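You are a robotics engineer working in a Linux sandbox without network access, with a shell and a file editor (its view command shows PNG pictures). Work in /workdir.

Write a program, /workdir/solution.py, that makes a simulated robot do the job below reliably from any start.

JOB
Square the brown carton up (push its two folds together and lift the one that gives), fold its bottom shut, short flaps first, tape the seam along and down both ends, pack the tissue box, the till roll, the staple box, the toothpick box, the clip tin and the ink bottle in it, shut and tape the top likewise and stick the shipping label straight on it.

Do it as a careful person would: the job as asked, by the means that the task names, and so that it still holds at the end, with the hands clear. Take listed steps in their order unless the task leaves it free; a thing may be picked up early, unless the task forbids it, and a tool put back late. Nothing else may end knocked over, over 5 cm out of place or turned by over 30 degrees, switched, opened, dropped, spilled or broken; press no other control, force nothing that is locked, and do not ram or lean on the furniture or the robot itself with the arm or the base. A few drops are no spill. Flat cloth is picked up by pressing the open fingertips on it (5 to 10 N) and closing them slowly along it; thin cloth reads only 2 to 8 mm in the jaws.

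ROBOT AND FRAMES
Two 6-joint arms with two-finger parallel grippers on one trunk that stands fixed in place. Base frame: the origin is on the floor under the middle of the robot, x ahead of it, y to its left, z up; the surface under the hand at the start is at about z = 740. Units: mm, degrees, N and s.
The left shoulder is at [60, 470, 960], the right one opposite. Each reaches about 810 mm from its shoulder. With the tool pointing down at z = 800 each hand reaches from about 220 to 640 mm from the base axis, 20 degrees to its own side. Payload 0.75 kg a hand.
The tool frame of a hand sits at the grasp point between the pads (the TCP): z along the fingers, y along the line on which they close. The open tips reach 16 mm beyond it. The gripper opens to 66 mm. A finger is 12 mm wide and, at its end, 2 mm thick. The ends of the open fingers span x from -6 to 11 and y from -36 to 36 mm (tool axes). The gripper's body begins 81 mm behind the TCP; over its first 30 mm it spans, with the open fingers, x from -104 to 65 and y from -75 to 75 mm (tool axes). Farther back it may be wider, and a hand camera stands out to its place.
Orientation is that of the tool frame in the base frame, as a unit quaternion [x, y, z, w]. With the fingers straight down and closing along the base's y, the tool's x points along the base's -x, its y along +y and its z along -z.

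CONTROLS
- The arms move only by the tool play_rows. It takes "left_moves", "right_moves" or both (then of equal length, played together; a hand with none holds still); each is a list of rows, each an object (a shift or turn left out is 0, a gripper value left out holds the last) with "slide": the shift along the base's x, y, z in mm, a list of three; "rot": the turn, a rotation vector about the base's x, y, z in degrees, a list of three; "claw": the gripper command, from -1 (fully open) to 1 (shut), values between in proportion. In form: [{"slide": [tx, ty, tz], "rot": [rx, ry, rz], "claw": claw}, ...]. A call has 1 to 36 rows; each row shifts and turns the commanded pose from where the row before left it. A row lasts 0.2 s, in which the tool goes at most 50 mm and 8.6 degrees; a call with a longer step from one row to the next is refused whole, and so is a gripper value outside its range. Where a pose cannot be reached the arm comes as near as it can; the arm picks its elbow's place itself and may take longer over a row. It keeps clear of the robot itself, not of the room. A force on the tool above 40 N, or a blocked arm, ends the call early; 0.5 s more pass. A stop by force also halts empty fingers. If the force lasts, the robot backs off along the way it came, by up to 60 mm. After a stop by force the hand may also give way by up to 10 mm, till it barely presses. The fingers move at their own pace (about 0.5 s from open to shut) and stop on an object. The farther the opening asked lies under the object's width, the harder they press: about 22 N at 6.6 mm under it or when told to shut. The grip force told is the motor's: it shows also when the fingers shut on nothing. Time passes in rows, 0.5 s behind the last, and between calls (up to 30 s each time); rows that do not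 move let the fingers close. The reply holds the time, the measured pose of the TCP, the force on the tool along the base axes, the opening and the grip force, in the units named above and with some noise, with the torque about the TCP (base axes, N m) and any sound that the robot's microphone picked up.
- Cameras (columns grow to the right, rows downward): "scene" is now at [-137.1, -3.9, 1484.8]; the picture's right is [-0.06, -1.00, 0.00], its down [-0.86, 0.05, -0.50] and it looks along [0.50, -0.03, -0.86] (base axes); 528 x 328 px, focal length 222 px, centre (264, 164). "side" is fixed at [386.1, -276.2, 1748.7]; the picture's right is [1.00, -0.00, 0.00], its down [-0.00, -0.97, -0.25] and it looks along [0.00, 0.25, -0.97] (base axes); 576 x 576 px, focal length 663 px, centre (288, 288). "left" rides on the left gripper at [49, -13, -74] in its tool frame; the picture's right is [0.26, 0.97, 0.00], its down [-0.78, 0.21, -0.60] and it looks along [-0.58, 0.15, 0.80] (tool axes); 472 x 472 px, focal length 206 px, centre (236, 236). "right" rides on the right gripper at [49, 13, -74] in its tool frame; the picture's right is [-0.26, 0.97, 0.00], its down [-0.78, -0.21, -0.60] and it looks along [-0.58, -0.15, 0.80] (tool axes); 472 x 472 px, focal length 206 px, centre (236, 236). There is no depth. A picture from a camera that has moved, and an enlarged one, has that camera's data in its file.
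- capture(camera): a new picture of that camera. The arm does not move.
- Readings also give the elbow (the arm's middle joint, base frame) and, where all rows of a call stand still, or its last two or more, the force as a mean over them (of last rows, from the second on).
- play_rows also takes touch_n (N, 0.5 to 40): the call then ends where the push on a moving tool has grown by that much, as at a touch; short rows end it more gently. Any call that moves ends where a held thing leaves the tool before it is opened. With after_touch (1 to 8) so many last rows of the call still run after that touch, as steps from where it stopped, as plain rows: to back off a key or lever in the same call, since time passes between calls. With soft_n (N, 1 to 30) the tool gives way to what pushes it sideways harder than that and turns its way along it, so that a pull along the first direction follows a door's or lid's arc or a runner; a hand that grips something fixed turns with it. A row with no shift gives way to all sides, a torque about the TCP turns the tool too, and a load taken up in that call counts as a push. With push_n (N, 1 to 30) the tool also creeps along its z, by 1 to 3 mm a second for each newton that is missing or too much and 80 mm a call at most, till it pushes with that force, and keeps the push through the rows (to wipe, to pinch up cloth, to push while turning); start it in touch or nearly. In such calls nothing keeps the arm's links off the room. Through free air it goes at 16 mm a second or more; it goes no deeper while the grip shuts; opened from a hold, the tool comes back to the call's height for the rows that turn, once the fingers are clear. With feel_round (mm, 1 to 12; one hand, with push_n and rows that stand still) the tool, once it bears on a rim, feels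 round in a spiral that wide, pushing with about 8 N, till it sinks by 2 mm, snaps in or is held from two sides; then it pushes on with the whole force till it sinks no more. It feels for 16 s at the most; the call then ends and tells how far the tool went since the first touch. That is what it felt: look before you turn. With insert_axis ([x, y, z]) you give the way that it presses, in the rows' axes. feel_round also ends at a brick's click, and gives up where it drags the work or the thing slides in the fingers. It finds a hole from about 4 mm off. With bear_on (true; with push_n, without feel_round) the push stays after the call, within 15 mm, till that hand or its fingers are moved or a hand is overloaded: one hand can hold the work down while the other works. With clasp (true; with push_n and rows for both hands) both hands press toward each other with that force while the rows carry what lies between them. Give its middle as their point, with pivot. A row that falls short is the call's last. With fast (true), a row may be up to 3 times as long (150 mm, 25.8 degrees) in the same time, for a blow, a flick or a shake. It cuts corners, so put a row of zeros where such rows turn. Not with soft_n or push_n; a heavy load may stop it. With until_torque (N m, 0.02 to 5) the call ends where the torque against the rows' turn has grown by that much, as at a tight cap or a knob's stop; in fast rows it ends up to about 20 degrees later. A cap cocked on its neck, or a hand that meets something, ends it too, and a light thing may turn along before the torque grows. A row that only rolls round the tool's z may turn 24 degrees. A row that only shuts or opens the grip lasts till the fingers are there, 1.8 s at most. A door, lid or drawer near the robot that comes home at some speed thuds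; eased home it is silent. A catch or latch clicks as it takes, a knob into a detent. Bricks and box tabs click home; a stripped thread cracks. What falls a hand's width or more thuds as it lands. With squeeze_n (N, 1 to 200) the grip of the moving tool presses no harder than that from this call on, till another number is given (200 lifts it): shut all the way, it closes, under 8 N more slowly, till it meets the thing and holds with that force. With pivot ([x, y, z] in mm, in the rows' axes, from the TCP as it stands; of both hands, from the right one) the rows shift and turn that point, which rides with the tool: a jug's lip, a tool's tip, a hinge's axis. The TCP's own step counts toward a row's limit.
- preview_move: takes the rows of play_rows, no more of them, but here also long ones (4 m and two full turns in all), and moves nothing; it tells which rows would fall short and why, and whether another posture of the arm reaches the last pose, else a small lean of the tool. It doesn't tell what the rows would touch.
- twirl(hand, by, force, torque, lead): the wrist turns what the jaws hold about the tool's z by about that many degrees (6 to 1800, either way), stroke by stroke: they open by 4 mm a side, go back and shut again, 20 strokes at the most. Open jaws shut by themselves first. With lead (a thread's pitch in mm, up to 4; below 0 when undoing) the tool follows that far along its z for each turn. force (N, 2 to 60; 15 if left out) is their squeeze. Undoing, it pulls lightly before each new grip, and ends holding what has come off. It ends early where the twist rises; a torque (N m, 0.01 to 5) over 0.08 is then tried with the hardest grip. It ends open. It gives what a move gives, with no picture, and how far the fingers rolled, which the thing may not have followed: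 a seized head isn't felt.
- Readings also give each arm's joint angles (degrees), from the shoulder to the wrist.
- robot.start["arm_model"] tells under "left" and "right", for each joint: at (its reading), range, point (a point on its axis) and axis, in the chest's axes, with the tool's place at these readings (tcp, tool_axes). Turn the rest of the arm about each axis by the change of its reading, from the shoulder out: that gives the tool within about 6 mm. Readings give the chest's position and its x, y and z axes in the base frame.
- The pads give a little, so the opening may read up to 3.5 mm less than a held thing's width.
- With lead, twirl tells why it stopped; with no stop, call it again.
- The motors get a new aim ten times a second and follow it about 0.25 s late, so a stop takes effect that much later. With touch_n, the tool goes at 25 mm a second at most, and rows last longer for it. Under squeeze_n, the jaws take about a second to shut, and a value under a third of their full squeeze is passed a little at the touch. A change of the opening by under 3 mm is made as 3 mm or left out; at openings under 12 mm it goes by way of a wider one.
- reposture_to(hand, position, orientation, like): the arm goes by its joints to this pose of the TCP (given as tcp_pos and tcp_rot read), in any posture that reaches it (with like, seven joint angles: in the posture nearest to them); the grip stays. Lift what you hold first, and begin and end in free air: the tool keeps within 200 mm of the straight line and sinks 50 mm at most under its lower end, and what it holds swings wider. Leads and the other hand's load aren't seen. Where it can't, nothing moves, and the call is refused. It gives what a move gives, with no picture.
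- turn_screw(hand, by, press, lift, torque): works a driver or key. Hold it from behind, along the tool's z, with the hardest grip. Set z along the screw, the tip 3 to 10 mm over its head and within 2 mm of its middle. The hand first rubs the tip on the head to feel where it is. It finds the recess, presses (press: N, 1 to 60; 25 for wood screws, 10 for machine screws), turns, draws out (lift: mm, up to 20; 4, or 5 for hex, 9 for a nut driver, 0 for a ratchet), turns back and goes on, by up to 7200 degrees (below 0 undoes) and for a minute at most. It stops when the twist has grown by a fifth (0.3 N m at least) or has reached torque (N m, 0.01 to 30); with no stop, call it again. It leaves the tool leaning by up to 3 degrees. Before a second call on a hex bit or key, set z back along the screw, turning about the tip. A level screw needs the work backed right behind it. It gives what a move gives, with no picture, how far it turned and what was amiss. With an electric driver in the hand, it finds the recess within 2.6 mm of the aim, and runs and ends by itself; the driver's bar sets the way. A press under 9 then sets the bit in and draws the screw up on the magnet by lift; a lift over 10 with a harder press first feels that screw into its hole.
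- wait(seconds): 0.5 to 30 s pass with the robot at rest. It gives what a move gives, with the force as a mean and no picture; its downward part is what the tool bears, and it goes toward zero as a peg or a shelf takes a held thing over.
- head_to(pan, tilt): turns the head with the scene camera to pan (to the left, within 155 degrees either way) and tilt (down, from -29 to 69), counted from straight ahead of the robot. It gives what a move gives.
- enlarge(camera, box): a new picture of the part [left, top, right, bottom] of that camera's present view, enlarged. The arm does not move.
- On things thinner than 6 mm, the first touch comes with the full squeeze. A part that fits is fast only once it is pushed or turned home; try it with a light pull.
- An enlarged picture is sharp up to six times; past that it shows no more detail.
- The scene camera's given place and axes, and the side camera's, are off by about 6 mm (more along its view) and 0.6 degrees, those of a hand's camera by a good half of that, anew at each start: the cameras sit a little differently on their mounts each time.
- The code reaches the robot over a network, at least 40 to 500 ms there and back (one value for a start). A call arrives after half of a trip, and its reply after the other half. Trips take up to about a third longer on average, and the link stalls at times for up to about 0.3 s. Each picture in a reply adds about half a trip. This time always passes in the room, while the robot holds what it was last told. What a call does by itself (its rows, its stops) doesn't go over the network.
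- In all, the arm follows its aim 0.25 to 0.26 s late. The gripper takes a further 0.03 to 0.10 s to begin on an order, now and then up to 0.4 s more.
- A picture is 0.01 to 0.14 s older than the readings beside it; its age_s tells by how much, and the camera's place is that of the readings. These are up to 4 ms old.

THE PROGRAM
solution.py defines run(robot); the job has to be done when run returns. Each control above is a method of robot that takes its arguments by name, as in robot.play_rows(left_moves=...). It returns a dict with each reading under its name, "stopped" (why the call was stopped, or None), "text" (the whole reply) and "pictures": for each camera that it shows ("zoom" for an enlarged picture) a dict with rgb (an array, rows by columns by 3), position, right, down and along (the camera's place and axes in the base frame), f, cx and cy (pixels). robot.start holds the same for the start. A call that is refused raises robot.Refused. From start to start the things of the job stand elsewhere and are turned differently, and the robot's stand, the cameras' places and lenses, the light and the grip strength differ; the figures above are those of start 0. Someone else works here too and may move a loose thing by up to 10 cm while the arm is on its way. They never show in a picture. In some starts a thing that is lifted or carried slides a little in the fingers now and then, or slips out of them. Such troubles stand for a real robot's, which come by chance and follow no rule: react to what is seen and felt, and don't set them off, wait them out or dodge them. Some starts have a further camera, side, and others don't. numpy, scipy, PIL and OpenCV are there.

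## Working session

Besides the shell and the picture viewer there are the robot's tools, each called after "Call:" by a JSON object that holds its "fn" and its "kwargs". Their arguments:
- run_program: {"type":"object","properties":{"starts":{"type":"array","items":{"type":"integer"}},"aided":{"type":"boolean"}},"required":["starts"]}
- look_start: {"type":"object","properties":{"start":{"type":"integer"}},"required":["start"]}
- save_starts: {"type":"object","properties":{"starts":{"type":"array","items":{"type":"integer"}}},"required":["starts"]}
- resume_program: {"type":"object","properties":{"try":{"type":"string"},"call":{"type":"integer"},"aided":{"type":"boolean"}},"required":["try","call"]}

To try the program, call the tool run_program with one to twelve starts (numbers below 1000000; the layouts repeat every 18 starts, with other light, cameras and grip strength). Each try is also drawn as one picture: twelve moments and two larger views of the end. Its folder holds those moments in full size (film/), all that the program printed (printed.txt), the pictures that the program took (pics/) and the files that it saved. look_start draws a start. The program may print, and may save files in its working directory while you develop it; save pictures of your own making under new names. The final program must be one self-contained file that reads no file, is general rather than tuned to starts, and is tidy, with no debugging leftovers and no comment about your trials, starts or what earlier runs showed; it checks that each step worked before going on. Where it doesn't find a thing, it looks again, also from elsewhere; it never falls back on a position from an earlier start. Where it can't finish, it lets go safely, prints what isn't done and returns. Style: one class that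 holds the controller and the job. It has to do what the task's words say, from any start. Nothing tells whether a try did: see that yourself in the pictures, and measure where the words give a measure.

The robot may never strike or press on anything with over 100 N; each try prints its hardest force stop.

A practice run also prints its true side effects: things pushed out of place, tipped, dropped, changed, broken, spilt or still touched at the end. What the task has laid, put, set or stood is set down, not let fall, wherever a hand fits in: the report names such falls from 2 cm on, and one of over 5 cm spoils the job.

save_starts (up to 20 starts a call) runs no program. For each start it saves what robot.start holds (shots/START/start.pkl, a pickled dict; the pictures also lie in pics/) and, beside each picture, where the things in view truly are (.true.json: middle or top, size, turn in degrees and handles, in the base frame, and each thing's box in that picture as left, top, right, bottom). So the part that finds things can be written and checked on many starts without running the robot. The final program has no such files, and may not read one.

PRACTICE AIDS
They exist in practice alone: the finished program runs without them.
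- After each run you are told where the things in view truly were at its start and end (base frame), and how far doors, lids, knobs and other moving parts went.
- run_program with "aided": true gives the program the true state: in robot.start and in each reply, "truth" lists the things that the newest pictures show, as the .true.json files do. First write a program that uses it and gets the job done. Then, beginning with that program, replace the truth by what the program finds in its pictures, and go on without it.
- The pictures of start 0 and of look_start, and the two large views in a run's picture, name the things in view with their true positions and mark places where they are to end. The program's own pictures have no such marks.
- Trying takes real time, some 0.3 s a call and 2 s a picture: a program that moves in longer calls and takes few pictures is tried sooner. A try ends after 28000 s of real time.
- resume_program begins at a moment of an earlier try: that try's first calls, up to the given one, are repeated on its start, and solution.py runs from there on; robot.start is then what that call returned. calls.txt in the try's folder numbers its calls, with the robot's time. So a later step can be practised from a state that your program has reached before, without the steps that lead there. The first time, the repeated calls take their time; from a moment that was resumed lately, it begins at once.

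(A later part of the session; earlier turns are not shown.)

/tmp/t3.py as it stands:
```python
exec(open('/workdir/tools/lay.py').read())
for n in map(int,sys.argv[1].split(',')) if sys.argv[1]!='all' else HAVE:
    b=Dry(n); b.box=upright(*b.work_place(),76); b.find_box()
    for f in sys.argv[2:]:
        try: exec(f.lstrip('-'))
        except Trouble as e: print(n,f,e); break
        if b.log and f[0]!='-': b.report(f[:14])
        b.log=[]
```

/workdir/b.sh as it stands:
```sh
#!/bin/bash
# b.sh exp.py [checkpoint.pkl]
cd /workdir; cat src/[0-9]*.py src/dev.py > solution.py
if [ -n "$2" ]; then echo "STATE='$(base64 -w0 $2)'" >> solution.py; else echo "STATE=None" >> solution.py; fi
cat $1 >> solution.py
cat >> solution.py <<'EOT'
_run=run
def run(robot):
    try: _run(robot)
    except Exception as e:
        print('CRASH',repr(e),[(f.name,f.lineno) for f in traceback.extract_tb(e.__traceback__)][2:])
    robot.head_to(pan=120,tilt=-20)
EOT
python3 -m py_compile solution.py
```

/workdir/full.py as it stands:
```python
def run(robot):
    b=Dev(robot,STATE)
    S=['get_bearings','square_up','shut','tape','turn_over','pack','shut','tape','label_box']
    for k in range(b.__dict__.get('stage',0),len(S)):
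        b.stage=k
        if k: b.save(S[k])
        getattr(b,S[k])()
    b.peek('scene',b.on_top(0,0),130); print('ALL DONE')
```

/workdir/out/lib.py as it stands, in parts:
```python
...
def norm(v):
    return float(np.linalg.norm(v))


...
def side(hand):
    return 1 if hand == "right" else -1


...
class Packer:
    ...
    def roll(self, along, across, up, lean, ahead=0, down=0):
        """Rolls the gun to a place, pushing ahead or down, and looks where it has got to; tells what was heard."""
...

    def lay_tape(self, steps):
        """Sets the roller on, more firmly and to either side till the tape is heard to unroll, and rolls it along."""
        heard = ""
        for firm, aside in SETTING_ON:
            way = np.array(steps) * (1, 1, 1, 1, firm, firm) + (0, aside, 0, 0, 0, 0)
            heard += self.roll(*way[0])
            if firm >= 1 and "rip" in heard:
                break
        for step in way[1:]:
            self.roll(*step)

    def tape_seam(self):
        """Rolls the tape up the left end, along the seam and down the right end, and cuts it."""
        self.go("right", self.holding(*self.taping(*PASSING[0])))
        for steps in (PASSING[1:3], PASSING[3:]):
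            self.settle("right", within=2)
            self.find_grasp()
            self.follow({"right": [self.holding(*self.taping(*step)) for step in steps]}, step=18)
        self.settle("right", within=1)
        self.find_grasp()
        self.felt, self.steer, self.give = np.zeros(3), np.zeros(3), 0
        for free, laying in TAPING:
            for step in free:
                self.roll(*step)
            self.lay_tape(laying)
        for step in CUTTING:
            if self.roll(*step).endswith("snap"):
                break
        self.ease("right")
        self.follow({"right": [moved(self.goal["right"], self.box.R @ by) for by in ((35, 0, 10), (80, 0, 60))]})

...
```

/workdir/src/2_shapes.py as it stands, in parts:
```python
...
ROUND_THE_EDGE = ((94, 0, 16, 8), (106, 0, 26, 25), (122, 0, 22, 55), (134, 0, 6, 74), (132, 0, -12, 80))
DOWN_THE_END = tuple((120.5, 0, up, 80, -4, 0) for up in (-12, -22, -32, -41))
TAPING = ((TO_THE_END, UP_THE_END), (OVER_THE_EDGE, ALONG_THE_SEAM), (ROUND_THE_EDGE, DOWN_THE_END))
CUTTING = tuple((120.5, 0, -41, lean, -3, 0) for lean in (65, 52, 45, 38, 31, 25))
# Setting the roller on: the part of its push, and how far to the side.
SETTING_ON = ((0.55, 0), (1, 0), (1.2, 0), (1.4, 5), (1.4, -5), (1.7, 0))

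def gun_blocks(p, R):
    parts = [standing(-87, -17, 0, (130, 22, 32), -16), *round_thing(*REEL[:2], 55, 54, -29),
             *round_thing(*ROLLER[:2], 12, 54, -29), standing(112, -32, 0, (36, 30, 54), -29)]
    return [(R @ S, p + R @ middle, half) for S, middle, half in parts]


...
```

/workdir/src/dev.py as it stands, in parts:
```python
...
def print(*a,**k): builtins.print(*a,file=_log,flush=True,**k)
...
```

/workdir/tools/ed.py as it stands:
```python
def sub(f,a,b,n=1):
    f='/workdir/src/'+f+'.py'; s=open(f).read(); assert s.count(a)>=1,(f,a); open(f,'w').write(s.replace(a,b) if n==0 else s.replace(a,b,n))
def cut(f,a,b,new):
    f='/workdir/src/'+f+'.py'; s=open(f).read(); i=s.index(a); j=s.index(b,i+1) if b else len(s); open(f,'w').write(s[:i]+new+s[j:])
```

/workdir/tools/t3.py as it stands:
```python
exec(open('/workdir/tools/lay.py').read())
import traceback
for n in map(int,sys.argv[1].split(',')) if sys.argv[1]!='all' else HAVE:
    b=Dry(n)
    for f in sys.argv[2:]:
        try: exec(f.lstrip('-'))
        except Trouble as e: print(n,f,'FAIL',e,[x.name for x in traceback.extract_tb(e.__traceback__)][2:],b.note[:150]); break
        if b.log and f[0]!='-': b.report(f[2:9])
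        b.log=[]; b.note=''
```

```bash
cd /workdir && python3 - <<'E'
exec(open('tools/ed.py').read())
cut('7_tape','    def lay_tape(self','    def tape_seam','''    def lay_tape(self, steps):
        """Rolls the gun along; where no tape is heard to unroll, it presses harder and then tries to either side."""
        def unrolls(step, firm, aside):
            return "rip" in self.roll(*np.multiply(step, (1, 1, 1, 1, firm, firm)) + (0, aside, 0, 0, 0, 0))

        laid, firm = steps[0] if unrolls(steps[0], 0.55, 0) else np.inf, 1
        for step in steps:
            for harder, aside in ((0, 0), (0.3, 0), (0.3, 0), (0, 5), (0, -5)):
                firm = min(1.6, firm + harder)
                laid = step if unrolls(step, firm, aside) else laid
                if norm(np.subtract(step, laid)) < 24:
                    break

''')
cut('2_shapes','# Setting the roller on','\n\ndef gun_blocks','')
sub('2_shapes','(120.5, 0, up, 80, -4, 0)','(120.5, 0, up, 80, -4.5, 0)')
E
cat > tools/rips.py <<'E'
import sys,re,glob
for d in sorted(glob.glob('/workdir/runs/'+sys.argv[1]+'*')):
    o=''
    for l in open(d+'/log.txt'):
        if l.startswith('tape '): o+=' '+(min(l.split()[2]) if l.split()[1]=='0' else l.split()[2])
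        if not re.match(r'\[\d+\] -?[\d.]+ -?\d+ -?\d+ \d+ ',l): continue
        a=l.split()[1:7]
        if a[:2]==['-128','0']: o+='\n'+d.split('/')[-1]+' '
        h=l.split(']')[-1].strip().replace('snap','S').replace('rip','R').replace(', ','')
        f=abs(float(a[4]))+float(a[5]); base=7 if float(a[5]) else 3 if float(a[4])>0 or a[3]!='80' else 4.5
        o+=((h or '.')+("'" if f>base*1.1 else '')+("'" if f>base*1.4 else '')) if f else (h.lower() or '_')
    print(re.sub('_+',' ',o),end='')
print()
E
sed -n 128,150p src/2_shapes.py; ./b.sh full.py; python3 tools/t3.py 0 -'b.square_up()' 'b.shut()' 'b.tape()'
```

```text
def gun_blocks(p, R):
    parts = [standing(-87, -17, 0, (130, 22, 32), -16), *round_thing(*REEL[:2], 55, 54, -29),
             *round_thing(*ROLLER[:2], 12, 54, -29), standing(112, -32, 0, (36, 30, 54), -29)]
    return [(R @ S, p + R @ middle, half) for S, middle, half in parts]


def holding_gun(p, R, angle, back=0.0, high=0.0):
    """The tool pose that holds the gun at p, R by its handle, with the fingers at an angle to it."""
    return tip_at(p + R @ (GRIP + (-back, 0, 7 + high)), R @ axes(vec(cos(angle), 0, -sin(angle)), Y), (0, 0, 3))


# The label: how deep it is pinched, the fingertips' way off the feeder, and their way along and over the carton's top.
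PINCH = 16
PEELING = ((0, 0, 35), (0, -20, 60), (0, -35, 100))
LAYING = ((-29, 80), (-29, 56), (-35, 40), (-39, 25), (-40, 14))


def border(a, b):
    """Points along the border of a rectangle with these half sides."""
    return np.array([(x, y) for x in np.linspace(-a, a, 2 + int(a / 8)) for y in np.linspace(-b, b, 2 + int(b / 8))
                     if abs(x) == a or abs(y) == b])
0 shut() | l sl 21 cl 99 sheet | r sl 28 cl 110 sheet arms 19 
0 tape() | l sl 14 cl 93 sheet | r sl 14 cl -32 gun boa arms 11 
```

Call:
{"fn": "run_program", "kwargs": {"starts": [37,41,46,47,48,50,51,52,53,54], "aided": true}}

```text
start 37: the program ran to its end; ended at 1224 s after 778 calls; force stops 0; side effects: none; picture: runs/110_start37/film.png
truly, at the start (base frame, mm): tissue box middle [415.0, 258.0, 768.0], turned 2.0 degrees; brown carton inside top [443.0, -63.0, 823.0], turned -111.0 degrees; till roll middle [421.0, 102.0, 776.0], turned -88.0 degrees; staple box middle [319.0, 254.0, 761.0], turned 2.0 degrees; toothpick box middle [325.0, 98.0, 763.0], turned 2.0 degrees; clip tin middle [322.0, 176.0, 762.0], turned -88.0 degrees; ink bottle middle [418.0, 180.0, 779.0], turned -88.0 degrees; shipping label middle [533.0, 184.0, 823.0], turned -88.0 degrees; brown carton back bottom flap middle [341.0, -195.0, 751.0], turned to 0.0 degrees (shut 90.0, open 0.0); brown carton front bottom flap middle [400.0, -46.0, 742.0], turned to 0.0 degrees (shut 90.0, open 0.0); brown carton left bottom flap middle [413.0, -24.0, 748.0], turned to 0.0 degrees (shut 90.0, open 0.0); brown carton back wall middle [426.0, -228.0, 751.0], turned to 178.0 degrees (shut 90.0, open 0.0); brown carton left wall middle [494.0, -56.0, 748.0], turned to 2.0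 degrees (shut 90.0, open 0.0); goods board middle [453.0, 181.0, 744.0], turned -88.0 degrees; label feeder middle [559.0, 185.0, 785.0], turned -88.0 degrees; brown carton back top flap middle [511.0, -262.0, 751.0], turned to 0.0 degrees (shut 90.0, open 0.0)
truly, at the end (base frame, mm): brown carton middle [464.0, -172.0, 792.0], turned -85.0 degrees; tissue box middle [415.0, -231.0, 767.0], turned -38.0 degrees; till roll middle [417.0, -117.0, 776.0], turned -101.0 degrees; staple box middle [355.0, -135.0, 760.0], turned -42.0 degrees; toothpick box middle [357.0, -136.0, 788.0], turned 139.0 degrees; clip tin middle [414.0, -228.0, 801.0], turned 12.0 degrees; ink bottle middle [336.0, -190.0, 775.0], turned -114.0 degrees; shipping label middle [345.0, -152.0, 845.0], turned -173.0 degrees; red tape gun middle [501.0, -480.0, 777.0], turned 2.0 degrees; tape gun board middle [514.0, -484.0, 744.0], turned -88.0 degrees; brown carton right top flap middle [388.0, -247.0, 839.0], turned to 89.9 degrees (shut 90.0, open 0.0); brown carton right wall middle [392.0, -287.0, 792.0], turned to 89.0 degrees (shut 90.0, open 0.0); brown carton back top flap middle [342.0, -186.0, 843.0], turned to 90.2 degrees (shut 90.0, open 0.0); brown carton front top flap middle [423.0, -176.0, 843.0], turned to 90.0 degrees (shut 90.0, open 0.0); brown carton back wall middle [301.0, -189.0, 792.0], turned to 91.0 degrees (shut 90.0, open 0.0)
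truly, parts that move: brown carton back bottom flap turns from 90 (shut) to 0 (open) degrees: 0 at the start, -7.7 to 90.3 on the way, 90 at the end; brown carton front bottom flap turns from 90 (shut) to 0 (open) degrees: 0 at the start, -1.5 to 90.3 on the way, 90 at the end; brown carton left bottom flap turns from 90 (shut) to 0 (open) degrees: 0 at the start, 0 to 95.8 on the way, 89.7 at the end; brown carton back wall turns from 90 (shut) to 0 (open) degrees: 178 at the start, 45 to 178 on the way, 91 at the end; brown carton left wall turns from 90 (shut) to 0 (open) degrees: 2 at the start, 2 to 135 on the way, 89 at the end; brown carton back top flap turns from 90 (shut) to 0 (open) degrees: 0 at the start, 0 to 90.3 on the way, 90.2 at the end; brown carton right bottom flap turns from 90 (shut) to 0 (open) degrees: -0 at the start, -0 to 106.4 on the way, 89.8 at the end; brown carton left top flap turns from 90 (shut) to 0 (open) degrees: 0 at the start, -2.1 to 98.3 on the way, 89.9 at the end

start 41: the program ran to its end; ended at 244 s after 125 calls; force stops 0; side effects: tc carton back bottom is still touched; picture: runs/110_start41/film.png
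truly, at the start (base frame, mm): tissue box middle [482.0, 43.0, 768.0], turned -178.0 degrees; brown carton inside top [445.0, -181.0, 823.0], turned -91.0 degrees; till roll middle [477.0, 199.0, 776.0], turned 92.0 degrees; staple box middle [579.0, 46.0, 761.0], turned -178.0 degrees; toothpick box middle [574.0, 202.0, 763.0], turned -178.0 degrees; clip tin middle [576.0, 124.0, 762.0], turned 92.0 degrees; ink bottle middle [479.0, 121.0, 779.0], turned 92.0 degrees; shipping label middle [365.0, 117.0, 823.0], turned 92.0 degrees; label feeder middle [339.0, 116.0, 785.0], turned 92.0 degrees; goods board middle [445.0, 119.0, 744.0], turned 92.0 degrees; brown carton left bottom flap middle [402.0, -156.0, 748.0], turned to 0.0 degrees (shut 90.0, open 0.0); brown carton front bottom flap middle [398.0, -181.0, 742.0], turned to 0.0 degrees (shut 90.0, open 0.0); brown carton left wall middle [489.0, -156.0, 748.0], turned to 2.0 degrees (shut 90.0, open 0.0); brown carton back bottom flap middle [396.0, -341.0, 751.0], turned to 0.0 degrees (shut 90.0, open 0.0); brown carton left top flap middle [577.0, -157.0, 748.0], turned to 0.0 degrees (shut 90.0, open 0.0); brown carton back wall middle [488.0, -341.0, 751.0], turned to 178.0 degrees (shut 90.0, open 0.0)
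truly, at the end (base frame, mm): brown carton middle [372.0, -196.0, 862.0], turned -78.0 degrees; tissue box middle [482.0, 43.0, 768.0], turned -178.0 degrees; brown carton inside top [431.0, -183.0, 933.0], turned -78.0 degrees; till roll middle [477.0, 199.0, 776.0], turned 92.0 degrees; staple box middle [579.0, 46.0, 761.0], turned -178.0 degrees; toothpick box middle [574.0, 202.0, 763.0], turned -178.0 degrees; clip tin middle [576.0, 124.0, 762.0], turned 92.0 degrees; ink bottle middle [479.0, 121.0, 779.0], turned 92.0 degrees; shipping label middle [365.0, 117.0, 823.0], turned 92.0 degrees; brown carton back bottom flap middle [492.0, -213.0, 1004.0], turned to 1.6 degrees (shut 90.0, open 0.0); brown carton left bottom flap middle [395.0, -103.0, 972.0], turned to 0.4 degrees (shut 90.0, open 0.0); brown carton back wall middle [525.0, -206.0, 919.0], turned to 105.7 degrees (shut 90.0, open 0.0); brown carton front bottom flap middle [340.0, -203.0, 947.0], turned to -0.0 degrees (shut 90.0, open 0.0); brown carton right bottom flap middle [440.0, -312.0, 972.0], turned to -0.0 degrees (shut 90.0, open 0.0); brown carton left wall middle [426.0, -96.0, 891.0], turned to 74.3 degrees (shut 90.0, open 0.0); brown carton right wall middle [471.0, -305.0, 890.0], turned to 74.3 degrees (shut 90.0, open 0.0)
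truly, parts that move: brown carton left bottom flap turns from 90 (shut) to 0 (open) degrees: 0 at the start, 0 to 0.4 on the way, 0.4 at the end; brown carton front bottom flap turns from 90 (shut) to 0 (open) degrees: 0 at the start, 0 to 0 on the way, -0 at the end; brown carton left wall turns from 90 (shut) to 0 (open) degrees: 2 at the start, 2 to 135 on the way, 74.3 at the end; brown carton back bottom flap turns from 90 (shut) to 0 (open) degrees: 0 at the start, -8.6 to 1.6 on the way, 1.6 at the end; brown carton left top flap turns from 90 (shut) to 0 (open) degrees: 0 at the start, -0.6 to 0 on the way, -0.6 at the end; brown carton back wall turns from 90 (shut) to 0 (open) degrees: 178 at the start, 45 to 178 on the way, 105.7 at the end; brown carton right bottom flap turns from 90 (shut) to 0 (open) degrees: -0 at the start, -0 to -0 on the way, -0 at the end; brown carton front top flap turns from 90 (shut) to 0 (open) degrees: 0 at the start, 0 to 0.1 on the way, 0.1 at the end

start 46: the program ran to its end; ended at 312 s after 165 calls; force stops 0; side effects: tc carton front bottom is still touched; picture: runs/110_start46/film.png
truly, at the start (base frame, mm): tissue box middle [453.0, 236.0, 768.0], turned 7.0 degrees; brown carton inside top [436.0, -119.0, 823.0], turned -101.0 degrees; till roll middle [473.0, 81.0, 776.0], turned -83.0 degrees; staple box middle [357.0, 224.0, 761.0], turned 7.0 degrees; toothpick box middle [377.0, 69.0, 763.0], turned 7.0 degrees; clip tin middle [367.0, 146.0, 762.0], turned -83.0 degrees; ink bottle middle [463.0, 159.0, 779.0], turned -83.0 degrees; shipping label middle [577.0, 173.0, 823.0], turned -83.0 degrees; brown carton left bottom flap middle [399.0, -86.0, 748.0], turned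 to 0.0 degrees (shut 90.0, open 0.0); brown carton front bottom flap middle [390.0, -110.0, 742.0], turned to 0.0 degrees (shut 90.0, open 0.0); brown carton left wall middle [485.0, -103.0, 748.0], turned to 2.0 degrees (shut 90.0, open 0.0); brown carton back bottom flap middle [359.0, -267.0, 751.0], turned to 0.0 degrees (shut 90.0, open 0.0); brown carton back wall middle [449.0, -285.0, 751.0], turned to 178.0 degrees (shut 90.0, open 0.0); brown carton left top flap middle [570.0, -120.0, 748.0], turned to 0.0 degrees (shut 90.0, open 0.0); brown carton front top flap middle [569.0, -146.0, 742.0], turned to 0.0 degrees (shut 90.0, open 0.0); brown carton back top flap middle [538.0, -302.0, 751.0], turned to 0.0 degrees (shut 90.0, open 0.0)
truly, at the end (base frame, mm): brown carton middle [330.0, 489.0, 912.0], turned -9.0 degrees; tissue box middle [320.0, 567.0, 760.0], turned 81.0 degrees; till roll middle [554.0, 352.0, 763.0], turned 118.0 degrees; staple box middle [324.0, 399.0, 753.0], turned 47.0 degrees; toothpick box middle [359.0, 558.0, 755.0], turned 81.0 degrees; clip tin middle [344.0, 506.0, 754.0], turned 40.0 degrees; ink bottle middle [353.0, 621.0, 756.0], turned -135.0 degrees; shipping label middle [577.0, 173.0, 823.0], turned -83.0 degrees; brown carton front bottom flap middle [374.0, 502.0, 989.0], turned to 22.2 degrees (shut 90.0, open 0.0); brown carton left bottom flap middle [308.0, 577.0, 983.0], turned to 85.7 degrees (shut 90.0, open 0.0); brown carton left wall middle [249.0, 585.0, 957.0], turned to 88.8 degrees (shut 90.0, open 0.0); brown carton back bottom flap middle [396.0, 643.0, 984.0], turned to 8.5 degrees (shut 90.0, open 0.0); brown carton right bottom flap middle [426.0, 560.0, 924.0], turned to 80.4 degrees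 (shut 90.0, open 0.0); brown carton back wall middle [355.0, 651.0, 904.0], turned to 91.2 degrees (shut 90.0, open 0.0); brown carton left top flap middle [209.0, 587.0, 879.0], turned to 1.4 degrees (shut 90.0, open 0.0); brown carton front top flap middle [288.0, 491.0, 831.0], turned to -0.6 degrees (shut 90.0, open 0.0)
truly, parts that move: brown carton left bottom flap turns from 90 (shut) to 0 (open) degrees: 0 at the start, 0 to 101.9 on the way, 85.7 at the end; brown carton front bottom flap turns from 90 (shut) to 0 (open) degrees: 0 at the start, -1.5 to 62.7 on the way, 22.2 at the end; brown carton left wall turns from 90 (shut) to 0 (open) degrees: 2 at the start, 2 to 135 on the way, 88.8 at the end; brown carton back bottom flap turns from 90 (shut) to 0 (open) degrees: 0 at the start, -8.5 to 20.6 on the way, 8.5 at the end; brown carton back wall turns from 90 (shut) to 0 (open) degrees: 178 at the start, 45 to 178 on the way, 91.2 at the end; brown carton left top flap turns from 90 (shut) to 0 (open) degrees: 0 at the start, -1.4 to 1.4 on the way, 1.4 at the end; brown carton front top flap turns from 90 (shut) to 0 (open) degrees: 0 at the start, -0.6 to 0.2 on the way, -0.6 at the end; brown carton back top flap turns from 90 (shut) to 0 (open) degrees: 0 at the start, -4.3 to 0.7 on the way, -4.3 at the end

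start 47: the program ran to its end; ended at 1617 s after 1098 calls; force stops 1, the hardest at 40 N; side effects: none; picture: runs/110_start47/film.png
truly, at the start (base frame, mm): tissue box middle [579.0, 96.0, 768.0], turned -159.0 degrees; brown carton inside top [471.0, -133.0, 823.0], turned -98.0 degrees; till roll middle [523.0, 242.0, 776.0], turned 111.0 degrees; staple box middle [670.0, 131.0, 761.0], turned -159.0 degrees; toothpick box middle [614.0, 276.0, 763.0], turned -159.0 degrees; clip tin middle [642.0, 204.0, 762.0], turned 111.0 degrees; ink bottle middle [551.0, 169.0, 779.0], turned 111.0 degrees; shipping label middle [444.0, 128.0, 823.0], turned 111.0 degrees; brown carton left bottom flap middle [432.0, -103.0, 748.0], turned to 0.0 degrees (shut 90.0, open 0.0); brown carton front bottom flap middle [425.0, -127.0, 742.0], turned to 0.0 degrees (shut 90.0, open 0.0); label feeder middle [419.0, 119.0, 785.0], turned 111.0 degrees; brown carton back bottom flap middle [403.0, -286.0, 751.0], turned to 0.0 degrees (shut 90.0, open 0.0); brown carton left wall middle [519.0, -115.0, 748.0], turned to 2.0 degrees (shut 90.0, open 0.0); brown carton back wall middle [494.0, -298.0, 751.0], turned to 178.0 degrees (shut 90.0, open 0.0)
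truly, at the end (base frame, mm): brown carton middle [494.0, -325.0, 792.0], turned -95.0 degrees; tissue box middle [461.0, -63.0, 760.0], turned 160.0 degrees; brown carton inside top [413.0, -318.0, 748.0], turned -95.0 degrees; till roll middle [397.0, -149.0, 768.0], turned 131.0 degrees; staple box middle [670.0, 131.0, 761.0], turned -159.0 degrees; toothpick box middle [614.0, 276.0, 763.0], turned -159.0 degrees; clip tin middle [375.0, -58.0, 754.0], turned 91.0 degrees; ink bottle middle [340.0, -116.0, 771.0], turned 132.0 degrees; shipping label middle [444.0, 128.0, 823.0], turned 111.0 degrees; brown carton left top flap middle [422.0, -215.0, 880.0], turned to 0.0 degrees (shut 90.0, open 0.0); brown carton left wall middle [422.0, -215.0, 792.0], turned to 87.6 degrees (shut 90.0, open 0.0); label feeder middle [420.0, 118.0, 785.0], turned 111.0 degrees; brown carton left bottom flap middle [420.0, -255.0, 745.0], turned to 89.8 degrees (shut 90.0, open 0.0); brown carton right top flap middle [403.0, -428.0, 880.0], turned to -0.0 degrees (shut 90.0, open 0.0); goods board middle [519.0, 156.0, 744.0], turned 111.0 degrees; brown carton front top flap middle [493.0, -325.0, 884.0], turned to 1.3 degrees (shut 90.0, open 0.0)
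truly, parts that move: brown carton left bottom flap turns from 90 (shut) to 0 (open) degrees: 0 at the start, -0.1 to 98.5 on the way, 89.8 at the end; brown carton front bottom flap turns from 90 (shut) to 0 (open) degrees: 0 at the start, -1.5 to 90.3 on the way, 90.1 at the end; brown carton back bottom flap turns from 90 (shut) to 0 (open) degrees: 0 at the start, -8 to 90.3 on the way, 90.1 at the end; brown carton left wall turns from 90 (shut) to 0 (open) degrees: 2 at the start, 2 to 135 on the way, 87.6 at the end; brown carton back wall turns from 90 (shut) to 0 (open) degrees: 178 at the start, 45 to 178 on the way, 92.4 at the end; brown carton right bottom flap turns from 90 (shut) to 0 (open) degrees: -0 at the start, -0 to 103.8 on the way, 89.8 at the end; brown carton left top flap turns from 90 (shut) to 0 (open) degrees: 0 at the start, 0 to 0 on the way, 0 at the end; brown carton front top flap turns from 90 (shut) to 0 (open) degrees: 0 at the start, -10.4 to 2.6 on the way, 1.3 at the end

start 48: the program ran to its end; ended at 1674 s after 833 calls; force stops 0; side effects: none; picture: runs/110_start48/film.png
truly, at the start (base frame, mm): tissue box middle [419.0, 191.0, 768.0], turned 7.0 degrees; brown carton inside top [461.0, -133.0, 823.0], turned -83.0 degrees; till roll middle [437.0, 36.0, 776.0], turned -83.0 degrees; staple box middle [322.0, 180.0, 761.0], turned 7.0 degrees; toothpick box middle [340.0, 25.0, 763.0], turned 7.0 degrees; clip tin middle [331.0, 103.0, 762.0], turned -83.0 degrees; ink bottle middle [428.0, 114.0, 779.0], turned -83.0 degrees; shipping label middle [542.0, 127.0, 823.0], turned -83.0 degrees; brown carton left bottom flap middle [416.0, -113.0, 748.0], turned to 0.0 degrees (shut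 90.0, open 0.0); brown carton front bottom flap middle [415.0, -139.0, 742.0], turned to 0.0 degrees (shut 90.0, open 0.0); brown carton left wall middle [502.0, -103.0, 748.0], turned to 2.0 degrees (shut 90.0, open 0.0); brown carton back bottom flap middle [433.0, -298.0, 751.0], turned to 0.0 degrees (shut 90.0, open 0.0); brown carton back wall middle [524.0, -287.0, 751.0], turned to 178.0 degrees (shut 90.0, open 0.0); brown carton left top flap middle [589.0, -93.0, 748.0], turned to 0.0 degrees (shut 90.0, open 0.0); brown carton front top flap middle [596.0, -118.0, 742.0], turned to 0.0 degrees (shut 90.0, open 0.0); goods board middle [462.0, 118.0, 744.0], turned -83.0 degrees
truly, at the end (base frame, mm): brown carton middle [458.0, -194.0, 792.0], turned -81.0 degrees; tissue box middle [413.0, -260.0, 767.0], turned -34.0 degrees; brown carton inside top [377.0, -207.0, 748.0], turned -81.0 degrees; till roll middle [410.0, -141.0, 776.0], turned -92.0 degrees; staple box middle [341.0, -166.0, 760.0], turned 141.0 degrees; toothpick box middle [343.0, -166.0, 788.0], turned 142.0 degrees; clip tin middle [412.0, -258.0, 801.0], turned 180.0 degrees; ink bottle middle [329.0, -225.0, 775.0], turned 33.0 degrees; shipping label middle [335.0, -190.0, 845.0], turned -171.0 degrees; red tape gun middle [488.0, -507.0, 777.0], turned -3.0 degrees; brown carton right top flap middle [387.0, -275.0, 839.0], turned to 89.9 degrees (shut 90.0, open 0.0); brown carton right wall middle [394.0, -315.0, 792.0], turned to 88.1 degrees (shut 90.0, open 0.0); tape gun board middle [495.0, -508.0, 744.0], turned -93.0 degrees; brown carton back top flap middle [338.0, -218.0, 843.0], turned to 90.2 degrees (shut 90.0, open 0.0); brown carton back wall middle [297.0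, -224.0, 792.0], turned to 91.9 degrees (shut 90.0, open 0.0); brown carton front top flap middle [418.0, -200.0, 843.0], turned to 90.2 degrees (shut 90.0, open 0.0)
truly, parts that move: brown carton left bottom flap turns from 90 (shut) to 0 (open) degrees: 0 at the start, 0 to 100.3 on the way, 89.7 at the end; brown carton front bottom flap turns from 90 (shut) to 0 (open) degrees: 0 at the start, -1.5 to 90.3 on the way, 90 at the end; brown carton left wall turns from 90 (shut) to 0 (open) degrees: 2 at the start, 2 to 135 on the way, 88.1 at the end; brown carton back bottom flap turns from 90 (shut) to 0 (open) degrees: 0 at the start, -7.8 to 90.3 on the way, 90 at the end; brown carton back wall turns from 90 (shut) to 0 (open) degrees: 178 at the start, 45 to 178 on the way, 91.9 at the end; brown carton left top flap turns from 90 (shut) to 0 (open) degrees: 0 at the start, -0.8 to 99.8 on the way, 89.9 at the end; brown carton front top flap turns from 90 (shut) to 0 (open) degrees: 0 at the start, -6.4 to 90.3 on the way, 90.2 at the end; brown carton right bottom flap turns from 90 (shut) to 0 (open) degrees: -0 at the start, -0 to 101.8 on the way, 89.8 at the end

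start 50: the program ran to its end; ended at 1501 s after 825 calls; force stops 0; side effects: tc carton back top is still touched; tc gun is still touched; picture: runs/110_start50/film.png
truly, at the start (base frame, mm): brown carton middle [451.0, -82.0, 742.0], turned -97.0 degrees; tissue box middle [400.0, 284.0, 768.0], turned 33.0 degrees; brown carton inside top [406.0, -76.0, 823.0], turned -97.0 degrees; till roll middle [484.0, 153.0, 776.0], turned -57.0 degrees; staple box middle [319.0, 232.0, 761.0], turned 33.0 degrees; toothpick box middle [402.0, 101.0, 763.0], turned 33.0 degrees; clip tin middle [360.0, 166.0, 762.0], turned -57.0 degrees; ink bottle middle [442.0, 219.0, 779.0], turned -57.0 degrees; shipping label middle [539.0, 280.0, 823.0], turned -57.0 degrees; goods board middle [472.0, 237.0, 744.0], turned -57.0 degrees; brown carton left bottom flap middle [367.0, -46.0, 748.0], turned to 0.0 degrees (shut 90.0, open 0.0); brown carton front bottom flap middle [360.0, -70.0, 742.0], turned to 0.0 degrees (shut 90.0, open 0.0); label feeder middle [561.0, 294.0, 785.0], turned -57.0 degrees; brown carton back bottom flap middle [339.0, -229.0, 751.0], turned to 0.0 degrees (shut 90.0, open 0.0); brown carton left wall middle [454.0, -57.0, 748.0], turned to 2.0 degrees (shut 90.0, open 0.0); brown carton back wall middle [430.0, -241.0, 751.0], turned to 178.0 degrees (shut 90.0, open 0.0)
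truly, at the end (base frame, mm): brown carton middle [462.0, -183.0, 792.0], turned -82.0 degrees; tissue box middle [415.0, -244.0, 767.0], turned 145.0 degrees; brown carton inside top [382.0, -195.0, 748.0], turned -82.0 degrees; till roll middle [411.0, -125.0, 776.0], turned 132.0 degrees; staple box middle [351.0, -153.0, 760.0], turned -37.0 degrees; toothpick box middle [347.0, -151.0, 788.0], turned 143.0 degrees; clip tin middle [419.0, -244.0, 801.0], turned 45.0 degrees; ink bottle middle [335.0, -210.0, 775.0], turned -103.0 degrees; shipping label middle [539.0, 280.0, 823.0], turned -57.0 degrees; brown carton back top flap middle [341.0, -202.0, 843.0], turned to 90.2 degrees (shut 90.0, open 0.0); brown carton left top flap middle [372.0, -130.0, 839.0], turned to 90.0 degrees (shut 90.0, open 0.0); brown carton back wall middle [301.0, -208.0, 792.0], turned to 90.4 degrees (shut 90.0, open 0.0); brown carton front top flap middle [422.0, -189.0, 843.0], turned to 90.2 degrees (shut 90.0, open 0.0); brown carton left wall middle [366.0, -90.0, 792.0], turned to 89.6 degrees (shut 90.0, open 0.0); brown carton right top flap middle [391.0, -261.0, 839.0], turned to 90.0 degrees (shut 90.0, open 0.0); brown carton back bottom flap middle [341.0, -202.0, 742.0], turned to 90.0 degrees (shut 90.0, open 0.0)
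truly, parts that move: brown carton left bottom flap turns from 90 (shut) to 0 (open) degrees: 0 at the start, -0.1 to 99.5 on the way, 89.7 at the end; brown carton front bottom flap turns from 90 (shut) to 0 (open) degrees: 0 at the start, -1.5 to 90.3 on the way, 90 at the end; brown carton back bottom flap turns from 90 (shut) to 0 (open) degrees: 0 at the start, -7.9 to 90.3 on the way, 90 at the end; brown carton left wall turns from 90 (shut) to 0 (open) degrees: 2 at the start, 2 to 135 on the way, 89.6 at the end; brown carton back wall turns from 90 (shut) to 0 (open) degrees: 178 at the start, 45 to 178 on the way, 90.4 at the end; brown carton right bottom flap turns from 90 (shut) to 0 (open) degrees: -0 at the start, -0 to 103.6 on the way, 89.8 at the end; brown carton left top flap turns from 90 (shut) to 0 (open) degrees: 0 at the start, -1.3 to 95.8 on the way, 90 at the end; brown carton front top flap turns from 90 (shut) to 0 (open) degrees: 0 at the start, -8.5 to 90.3 on the way, 90.2 at the end

start 51: the program ran to its end; ended at 1495 s after 870 calls; force stops 1, the hardest at 40 N; side effects: none; picture: runs/110_start51/film.png
truly, at the start (base frame, mm): brown carton middle [454.0, -94.0, 742.0], turned -97.0 degrees; tissue box middle [477.0, 318.0, 768.0], turned -26.0 degrees; brown carton inside top [410.0, -88.0, 823.0], turned -97.0 degrees; till roll middle [408.0, 178.0, 776.0], turned -116.0 degrees; staple box middle [390.0, 361.0, 761.0], turned -26.0 degrees; toothpick box middle [321.0, 222.0, 763.0], turned -26.0 degrees; clip tin middle [355.0, 291.0, 762.0], turned -116.0 degrees; ink bottle middle [442.0, 248.0, 779.0], turned -116.0 degrees; shipping label middle [545.0, 197.0, 823.0], turned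 -116.0 degrees; brown carton left bottom flap middle [370.0, -58.0, 748.0], turned to 0.0 degrees (shut 90.0, open 0.0); brown carton front bottom flap middle [363.0, -82.0, 742.0], turned to 0.0 degrees (shut 90.0, open 0.0); brown carton left wall middle [457.0, -69.0, 748.0], turned to 2.0 degrees (shut 90.0, open 0.0); brown carton back bottom flap middle [344.0, -241.0, 751.0], turned to 0.0 degrees (shut 90.0, open 0.0); brown carton back wall middle [434.0, -252.0, 751.0], turned to 178.0 degrees (shut 90.0, open 0.0); brown carton left top flap middle [544.0, -79.0, 748.0], turned to 0.0 degrees (shut 90.0, open 0.0); brown carton front top flap middle [545.0, -105.0, 742.0], turned to 0.0 degrees (shut 90.0, open 0.0)
truly, at the end (base frame, mm): brown carton middle [452.0, -185.0, 792.0], turned -87.0 degrees; tissue box middle [399.0, -241.0, 767.0], turned 139.0 degrees; brown carton inside top [371.0, -189.0, 748.0], turned -87.0 degrees; till roll middle [407.0, -131.0, 776.0], turned 90.0 degrees; staple box middle [347.0, -147.0, 760.0], turned -45.0 degrees; toothpick box middle [342.0, -144.0, 788.0], turned -45.0 degrees; clip tin middle [400.0, -244.0, 801.0], turned 8.0 degrees; ink bottle middle [323.0, -197.0, 775.0], turned -147.0 degrees; shipping label middle [327.0, -164.0, 845.0], turned -178.0 degrees; red tape gun middle [440.0, -436.0, 777.0], turned -1.0 degrees; tape gun board middle [454.0, -444.0, 744.0], turned -92.0 degrees; brown carton right top flap middle [373.0, -258.0, 839.0], turned to 90.0 degrees (shut 90.0, open 0.0); brown carton right wall middle [376.0, -299.0, 792.0], turned to 88.1 degrees (shut 90.0, open 0.0); brown carton back top flap middle [330.0, -196.0, 843.0], turned to 90.3 degrees (shut 90.0, open 0.0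); brown carton front top flap middle [412.0, -187.0, 843.0], turned to 90.2 degrees (shut 90.0, open 0.0); brown carton back wall middle [289.0, -198.0, 792.0], turned to 91.9 degrees (shut 90.0, open 0.0)
truly, parts that move: brown carton left bottom flap turns from 90 (shut) to 0 (open) degrees: 0 at the start, -0.6 to 97.9 on the way, 89.7 at the end; brown carton front bottom flap turns from 90 (shut) to 0 (open) degrees: 0 at the start, -1.5 to 90.3 on the way, 90 at the end; brown carton left wall turns from 90 (shut) to 0 (open) degrees: 2 at the start, 2 to 135 on the way, 88.1 at the end; brown carton back bottom flap turns from 90 (shut) to 0 (open) degrees: 0 at the start, -9.3 to 90.3 on the way, 90 at the end; brown carton back wall turns from 90 (shut) to 0 (open) degrees: 178 at the start, 45 to 178 on the way, 91.9 at the end; brown carton left top flap turns from 90 (shut) to 0 (open) degrees: 0 at the start, -0.6 to 100 on the way, 90 at the end; brown carton front top flap turns from 90 (shut) to 0 (open) degrees: 0 at the start, -10.9 to 90.3 on the way, 90.2 at the end; brown carton right bottom flap turns from 90 (shut) to 0 (open) degrees: -0 at the start, -0 to 105.6 on the way, 89.8 at the end

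start 52: the program ran to its end; ended at 429 s after 211 calls; force stops 1, the hardest at 42 N; side effects: tc carton front bottom is still touched; picture: runs/110_start52/film.png
truly, at the start (base frame, mm): tissue box middle [549.0, 165.0, 768.0], turned -105.0 degrees; brown carton inside top [495.0, -169.0, 823.0], turned -109.0 degrees; till roll middle [398.0, 206.0, 776.0], turned 165.0 degrees; staple box middle [574.0, 259.0, 761.0], turned -105.0 degrees; toothpick box middle [423.0, 300.0, 763.0], turned -105.0 degrees; clip tin middle [499.0, 279.0, 762.0], turned 165.0 degrees; ink bottle middle [473.0, 186.0, 779.0], turned 165.0 degrees; shipping label middle [443.0, 75.0, 823.0], turned 165.0 degrees; label feeder middle [437.0, 50.0, 785.0], turned 165.0 degrees; goods board middle [464.0, 152.0, 744.0], turned 165.0 degrees; brown carton left bottom flap middle [463.0, -132.0, 748.0], turned to 0.0 degrees (shut 90.0, open 0.0); brown carton front bottom flap middle [451.0, -154.0, 742.0], turned to 0.0 degrees (shut 90.0, open 0.0); brown carton back bottom flap middle [400.0, -306.0, 751.0], turned to 0.0 degrees (shut 90.0, open 0.0); brown carton left wall middle [545.0, -159.0, 748.0], turned to 2.0 degrees (shut 90.0, open 0.0); brown carton back wall middle [487.0, -335.0, 751.0], turned to 178.0 degrees (shut 90.0, open 0.0)
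truly, at the end (base frame, mm): brown carton middle [375.0, -162.0, 871.0], turned -83.0 degrees; tissue box middle [549.0, 165.0, 768.0], turned -105.0 degrees; brown carton inside top [456.0, -151.0, 916.0], turned -83.0 degrees; till roll middle [398.0, 206.0, 776.0], turned 165.0 degrees; staple box middle [574.0, 259.0, 761.0], turned -105.0 degrees; toothpick box middle [423.0, 300.0, 763.0], turned -105.0 degrees; clip tin middle [499.0, 279.0, 762.0], turned 165.0 degrees; ink bottle middle [473.0, 186.0, 779.0], turned 165.0 degrees; shipping label middle [443.0, 75.0, 823.0], turned 165.0 degrees; brown carton left bottom flap middle [447.0, -87.0, 919.0], turned to 88.4 degrees (shut 90.0, open 0.0); brown carton front bottom flap middle [410.0, -157.0, 943.0], turned to 58.6 degrees (shut 90.0, open 0.0); brown carton left wall middle [443.0, -47.0, 871.0], turned to 88.8 degrees (shut 90.0, open 0.0); brown carton back bottom flap middle [538.0, -144.0, 963.0], turned to 0.2 degrees (shut 90.0, open 0.0); brown carton right bottom flap middle [466.0, -219.0, 920.0], turned to 87.1 degrees (shut 90.0, open 0.0); brown carton back wall middle [538.0, -144.0, 871.0], turned to 91.2 degrees (shut 90.0, open 0.0); brown carton left top flap middle [443.0, -48.0, 784.0], turned to 1.5 degrees (shut 90.0, open 0.0)
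truly, parts that move: brown carton left bottom flap turns from 90 (shut) to 0 (open) degrees: 0 at the start, 0 to 95.6 on the way, 88.4 at the end; brown carton front bottom flap turns from 90 (shut) to 0 (open) degrees: 0 at the start, -2.2 to 61.6 on the way, 58.6 at the end; brown carton back bottom flap turns from 90 (shut) to 0 (open) degrees: 0 at the start, -9.1 to 1.2 on the way, 0.2 at the end; brown carton left wall turns from 90 (shut) to 0 (open) degrees: 2 at the start, 2 to 135 on the way, 88.8 at the end; brown carton back wall turns from 90 (shut) to 0 (open) degrees: 178 at the start, 45 to 178 on the way, 91.2 at the end; brown carton back top flap turns from 90 (shut) to 0 (open) degrees: 0 at the start, 0 to 1 on the way, 0.4 at the end; brown carton right bottom flap turns from 90 (shut) to 0 (open) degrees: -0 at the start, -0 to 109.1 on the way, 87.1 at the end; brown carton left top flap turns from 90 (shut) to 0 (open) degrees: 0 at the start, 0 to 2.1 on the way, 1.5 at the end

start 53: the program ran to its end; ended at 1637 s after 813 calls; force stops 0; side effects: none; picture: runs/110_start53/film.png
truly, at the start (base frame, mm): tissue box middle [423.0, 228.0, 768.0], turned 3.0 degrees; brown carton inside top [447.0, -116.0, 823.0], turned -88.0 degrees; till roll middle [431.0, 73.0, 776.0], turned -87.0 degrees; staple box middle [326.0, 223.0, 761.0], turned 3.0 degrees; toothpick box middle [334.0, 68.0, 763.0], turned 3.0 degrees; clip tin middle [330.0, 146.0, 762.0], turned -87.0 degrees; ink bottle middle [427.0, 150.0, 779.0], turned -87.0 degrees; shipping label middle [541.0, 156.0, 823.0], turned -87.0 degrees; brown carton left bottom flap middle [404.0, -92.0, 748.0], turned to 0.0 degrees (shut 90.0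, open 0.0); goods board middle [462.0, 152.0, 744.0], turned -87.0 degrees; brown carton front bottom flap middle [401.0, -118.0, 742.0], turned to 0.0 degrees (shut 90.0, open 0.0); brown carton back bottom flap middle [406.0, -277.0, 751.0], turned to 0.0 degrees (shut 90.0, open 0.0); label feeder middle [567.0, 158.0, 785.0], turned -87.0 degrees; brown carton left wall middle [491.0, -89.0, 748.0], turned to 2.0 degrees (shut 90.0, open 0.0); brown carton back wall middle [498.0, -274.0, 751.0], turned to 178.0 degrees (shut 90.0, open 0.0); brown carton left top flap middle [579.0, -86.0, 748.0], turned to 0.0 degrees (shut 90.0, open 0.0)
truly, at the end (base frame, mm): brown carton middle [460.0, -192.0, 792.0], turned -84.0 degrees; tissue box middle [412.0, -254.0, 767.0], turned 142.0 degrees; brown carton inside top [378.0, -201.0, 748.0], turned -84.0 degrees; till roll middle [410.0, -141.0, 776.0], turned -98.0 degrees; staple box middle [347.0, -158.0, 760.0], turned -41.0 degrees; toothpick box middle [346.0, -157.0, 788.0], turned 140.0 degrees; clip tin middle [413.0, -254.0, 801.0], turned 176.0 degrees; ink bottle middle [336.0, -217.0, 775.0], turned -34.0 degrees; shipping label middle [339.0, -176.0, 845.0], turned -171.0 degrees; brown carton right top flap middle [385.0, -270.0, 839.0], turned to 89.9 degrees (shut 90.0, open 0.0); red tape gun middle [495.0, -483.0, 777.0], turned -6.0 degrees; brown carton right wall middle [391.0, -310.0, 792.0], turned to 88.0 degrees (shut 90.0, open 0.0); tape gun board middle [511.0, -492.0, 744.0], turned -97.0 degrees; brown carton back top flap middle [338.0, -211.0, 843.0], turned to 90.2 degrees (shut 90.0, open 0.0); brown carton front top flap middle [419.0, -196.0, 843.0], turned to 90.1 degrees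 (shut 90.0, open 0.0); brown carton back wall middle [298.0, -216.0, 792.0], turned to 92.0 degrees (shut 90.0, open 0.0)
truly, parts that move: brown carton left bottom flap turns from 90 (shut) to 0 (open) degrees: 0 at the start, -0.4 to 98.2 on the way, 89.7 at the end; brown carton front bottom flap turns from 90 (shut) to 0 (open) degrees: 0 at the start, -1.2 to 90.3 on the way, 90 at the end; brown carton back bottom flap turns from 90 (shut) to 0 (open) degrees: 0 at the start, -9.1 to 90.3 on the way, 90 at the end; brown carton left wall turns from 90 (shut) to 0 (open) degrees: 2 at the start, 2 to 135 on the way, 88 at the end; brown carton back wall turns from 90 (shut) to 0 (open) degrees: 178 at the start, 45 to 178 on the way, 92 at the end; brown carton left top flap turns from 90 (shut) to 0 (open) degrees: 0 at the start, -1.4 to 101.1 on the way, 89.9 at the end; brown carton right bottom flap turns from 90 (shut) to 0 (open) degrees: -0 at the start, -0 to 102.9 on the way, 89.8 at the end; brown carton front top flap turns from 90 (shut) to 0 (open) degrees: 0 at the start, -10 to 90.3 on the way, 90.1 at the end

start 54: the program ran to its end; ended at 1195 s after 760 calls; force stops 0; side effects: none; picture: runs/110_start54/film.png
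truly, at the start (base frame, mm): brown carton middle [420.0, -77.0, 742.0], turned -102.0 degrees; tissue box middle [375.0, 215.0, 768.0], turned 78.0 degrees; brown carton inside top [376.0, -68.0, 823.0], turned -102.0 degrees; till roll middle [528.0, 184.0, 776.0], turned -12.0 degrees; staple box middle [355.0, 120.0, 761.0], turned 78.0 degrees; toothpick box middle [508.0, 89.0, 763.0], turned 78.0 degrees; clip tin middle [432.0, 104.0, 762.0], turned -12.0 degrees; ink bottle middle [451.0, 199.0, 779.0], turned -12.0 degrees; shipping label middle [474.0, 312.0, 823.0], turned -12.0 degrees; brown carton left bottom flap middle [340.0, -34.0, 748.0], turned to 0.0 degrees (shut 90.0, open 0.0); brown carton front bottom flap middle [331.0, -58.0, 742.0], turned to 0.0 degrees (shut 90.0, open 0.0); goods board middle [458.0, 233.0, 744.0], turned -12.0 degrees; brown carton back bottom flap middle [297.0, -214.0, 751.0], turned to 0.0 degrees (shut 90.0, open 0.0); label feeder middle [479.0, 337.0, 785.0], turned -12.0 degrees; brown carton left wall middle [425.0, -52.0, 748.0], turned to 2.0 degrees (shut 90.0, open 0.0); brown carton back wall middle [386.0, -233.0, 751.0], turned to 178.0 degrees (shut 90.0, open 0.0)
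truly, at the end (base frame, mm): brown carton middle [454.0, -198.0, 792.0], turned -85.0 degrees; tissue box middle [405.0, -258.0, 767.0], turned -38.0 degrees; brown carton inside top [373.0, -206.0, 748.0], turned -85.0 degrees; till roll middle [404.0, -146.0, 776.0], turned 177.0 degrees; staple box middle [345.0, -163.0, 760.0], turned 138.0 degrees; toothpick box middle [346.0, -163.0, 788.0], turned 138.0 degrees; clip tin middle [404.0, -256.0, 801.0], turned -110.0 degrees; ink bottle middle [328.0, -217.0, 775.0], turned -39.0 degrees; shipping label middle [474.0, 312.0, 823.0], turned -12.0 degrees; goods board middle [458.0, 233.0, 744.0], turned -12.0 degrees; label feeder middle [479.0, 337.0, 785.0], turned -12.0 degrees; red tape gun middle [374.0, -465.0, 777.0], turned 5.0 degrees; tape gun board middle [383.0, -467.0, 744.0], turned -85.0 degrees; brown carton left wall middle [363.0, -102.0, 792.0], turned to 88.0 degrees (shut 90.0, open 0.0); brown carton right top flap middle [378.0, -275.0, 839.0], turned to 90.0 degrees (shut 90.0, open 0.0); brown carton right wall middle [383.0, -315.0, 792.0], turned to 88.0 degrees (shut 90.0, open 0.0)
truly, parts that move: brown carton left bottom flap turns from 90 (shut) to 0 (open) degrees: 0 at the start, -0.8 to 101.4 on the way, 89.7 at the end; brown carton front bottom flap turns from 90 (shut) to 0 (open) degrees: 0 at the start, -1.5 to 90.3 on the way, 90 at the end; brown carton back bottom flap turns from 90 (shut) to 0 (open) degrees: 0 at the start, -8.4 to 90.3 on the way, 90 at the end; brown carton left wall turns from 90 (shut) to 0 (open) degrees: 2 at the start, 2 to 135 on the way, 88 at the end; brown carton back wall turns from 90 (shut) to 0 (open) degrees: 178 at the start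, 45 to 178 on the way, 92 at the end; brown carton back top flap turns from 90 (shut) to 0 (open) degrees: 0 at the start, 0 to 90.3 on the way, 90.3 at the end; brown carton right bottom flap turns from 90 (shut) to 0 (open) degrees: -0 at the start, -0 to 102.7 on the way, 89.8 at the end; brown carton left top flap turns from 90 (shut) to 0 (open) degrees: 0 at the start, -1.7 to 101.8 on the way, 90 at the end
```

```bash
cd /workdir; python3 tools/rips.py 110; for s in 37 41 46 47 48 50 51 52 53 54; do echo "== $s"; grep -E "CRASH|STOP|ALL DONE|HEARD|MOVED|held label" runs/110_start$s/log.txt | cut -c1-260 | tail -8; done
```

```text
110 start37  RR.R. R..RRRRRRR .RR.R.R.S 9 45767666 75554544
110 start37  .R.R. R..RRRRRRR .RR.R.RRS 9 66555553 43544554
110 start47  R..R. R..RRRRRRR .RR.R...S 9 99999898 77555444
110 start48  .R.R. R..RRRRRRR R.R.R...S 9 99999998 99988887
110 start48  .R.R. R..RRRRRRR R.R.R...S 9 44444444 88888899
110 start50  .R.R. RRRRRRRRRR .R..R...S 9 35767776 99999999
110 start50  .R.R. R..RRRRRRR ...'.''.''.''.''.''.''.''.''.''.''.''.''.''.''.''.''.''.''..
110 start51  .R.R. R.RRRRRRRR R.R.R...S 9 45565553 99999999
110 start51  ..R'.'R'.' R..RRRRRRR R.R.R.R.S 9 44344442 99999999
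110 start53  .R.R. RRRRRRRRRR R.R.R...S 9 55555554 87766666
110 start53  .R..R'.' R..RRR.R'R'R'R' ...'.''.''.''R''.''.''..S 9 66777665 11011210
110 start54  .R.R. R..RRRRRRR R.R.R...S 9 87776776 99999999
110 start54  ..R'.'R'.' R..RRRRRRR ...'R''.''.''R''..RS 9 99988887 99999999
== 37
held label 0.62 [ 4.8 -3.1 -1.4 24.1 35.5 35.9] [-3.  -0.4  0. ]
ALL DONE
== 41
CRASH RuntimeError('the carton is not to be seen') [('square_up', 1351), ('stand_at', 1337), ('stand_up', 1316), ('find_box', 2054), ('find_box', 1137)]
== 46
   [163] STOP stopped in row 4 (left hand): the held thing left the tool; the commanded pose is now the measured one
   [164] STOP stopped in row 18 (left hand): the held thing left the tool; the commanded pose is now the measured one
CRASH RuntimeError('the left arm was stopped on its way') [('shut', 1502), ('let_go', 1491), ('park', 950), ('go', 945)]
== 47
   [298] STOP stopped in row 1 (right hand): the force on the tool passed its limit at 40 N (the readings are from after the
   [381] STOP stopped in row 6 (left hand): the held thing left the tool; the commanded pose is now the measured one
CRASH RuntimeError('the goods do not stay in the fingers') [('pack', 1858)]
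== 48
held label 0.64 [-6.1 -4.3  0.6 27.4 32.1 32. ] [0.9 2.7 0. ]
ALL DONE
== 50
CRASH RuntimeError('the tape gun is not in the hand') [('tape', 1701), ('tape_seam', 1674), ('roll', 2081), ('roll', 1642), ('find_grasp', 2077), ('find_grasp', 1580)]
== 51
   [311] STOP stopped in row 1 (right hand): the force on the tool passed its limit at 40 N (the readings are from after the
held label 0.67 [-1.6 -5.5 -0.7 20.6 33.3 33.4] [-1.  -0.8  0. ]
ALL DONE
== 52
   [95] STOP stopped in row 6 (right hand): the force on the tool passed its limit at 42 N (the readings are from after the
CRASH RuntimeError('the right arm does not reach [ 522. -133. 1041.]') [('shut', 1501), ('fold_far_flap', 1468), ('go', 942)]
== 53
[434] closer left tissue box MOVED q=0.05
held label 0.61 [-4.3 -1.9 -1.4 25.4 36.  36.6] [ 0.  -0.4  0. ]
ALL DONE
== 54
CRASH RuntimeError('the label is not to be seen') [('label_box', 1952), ('attempt', 1943), ('stick_label', 1906), ('make_sure', 2067), ('make_sure', 1147), ('find_label', 1090), ('seek', 2047), ('seek', 1083)]
```

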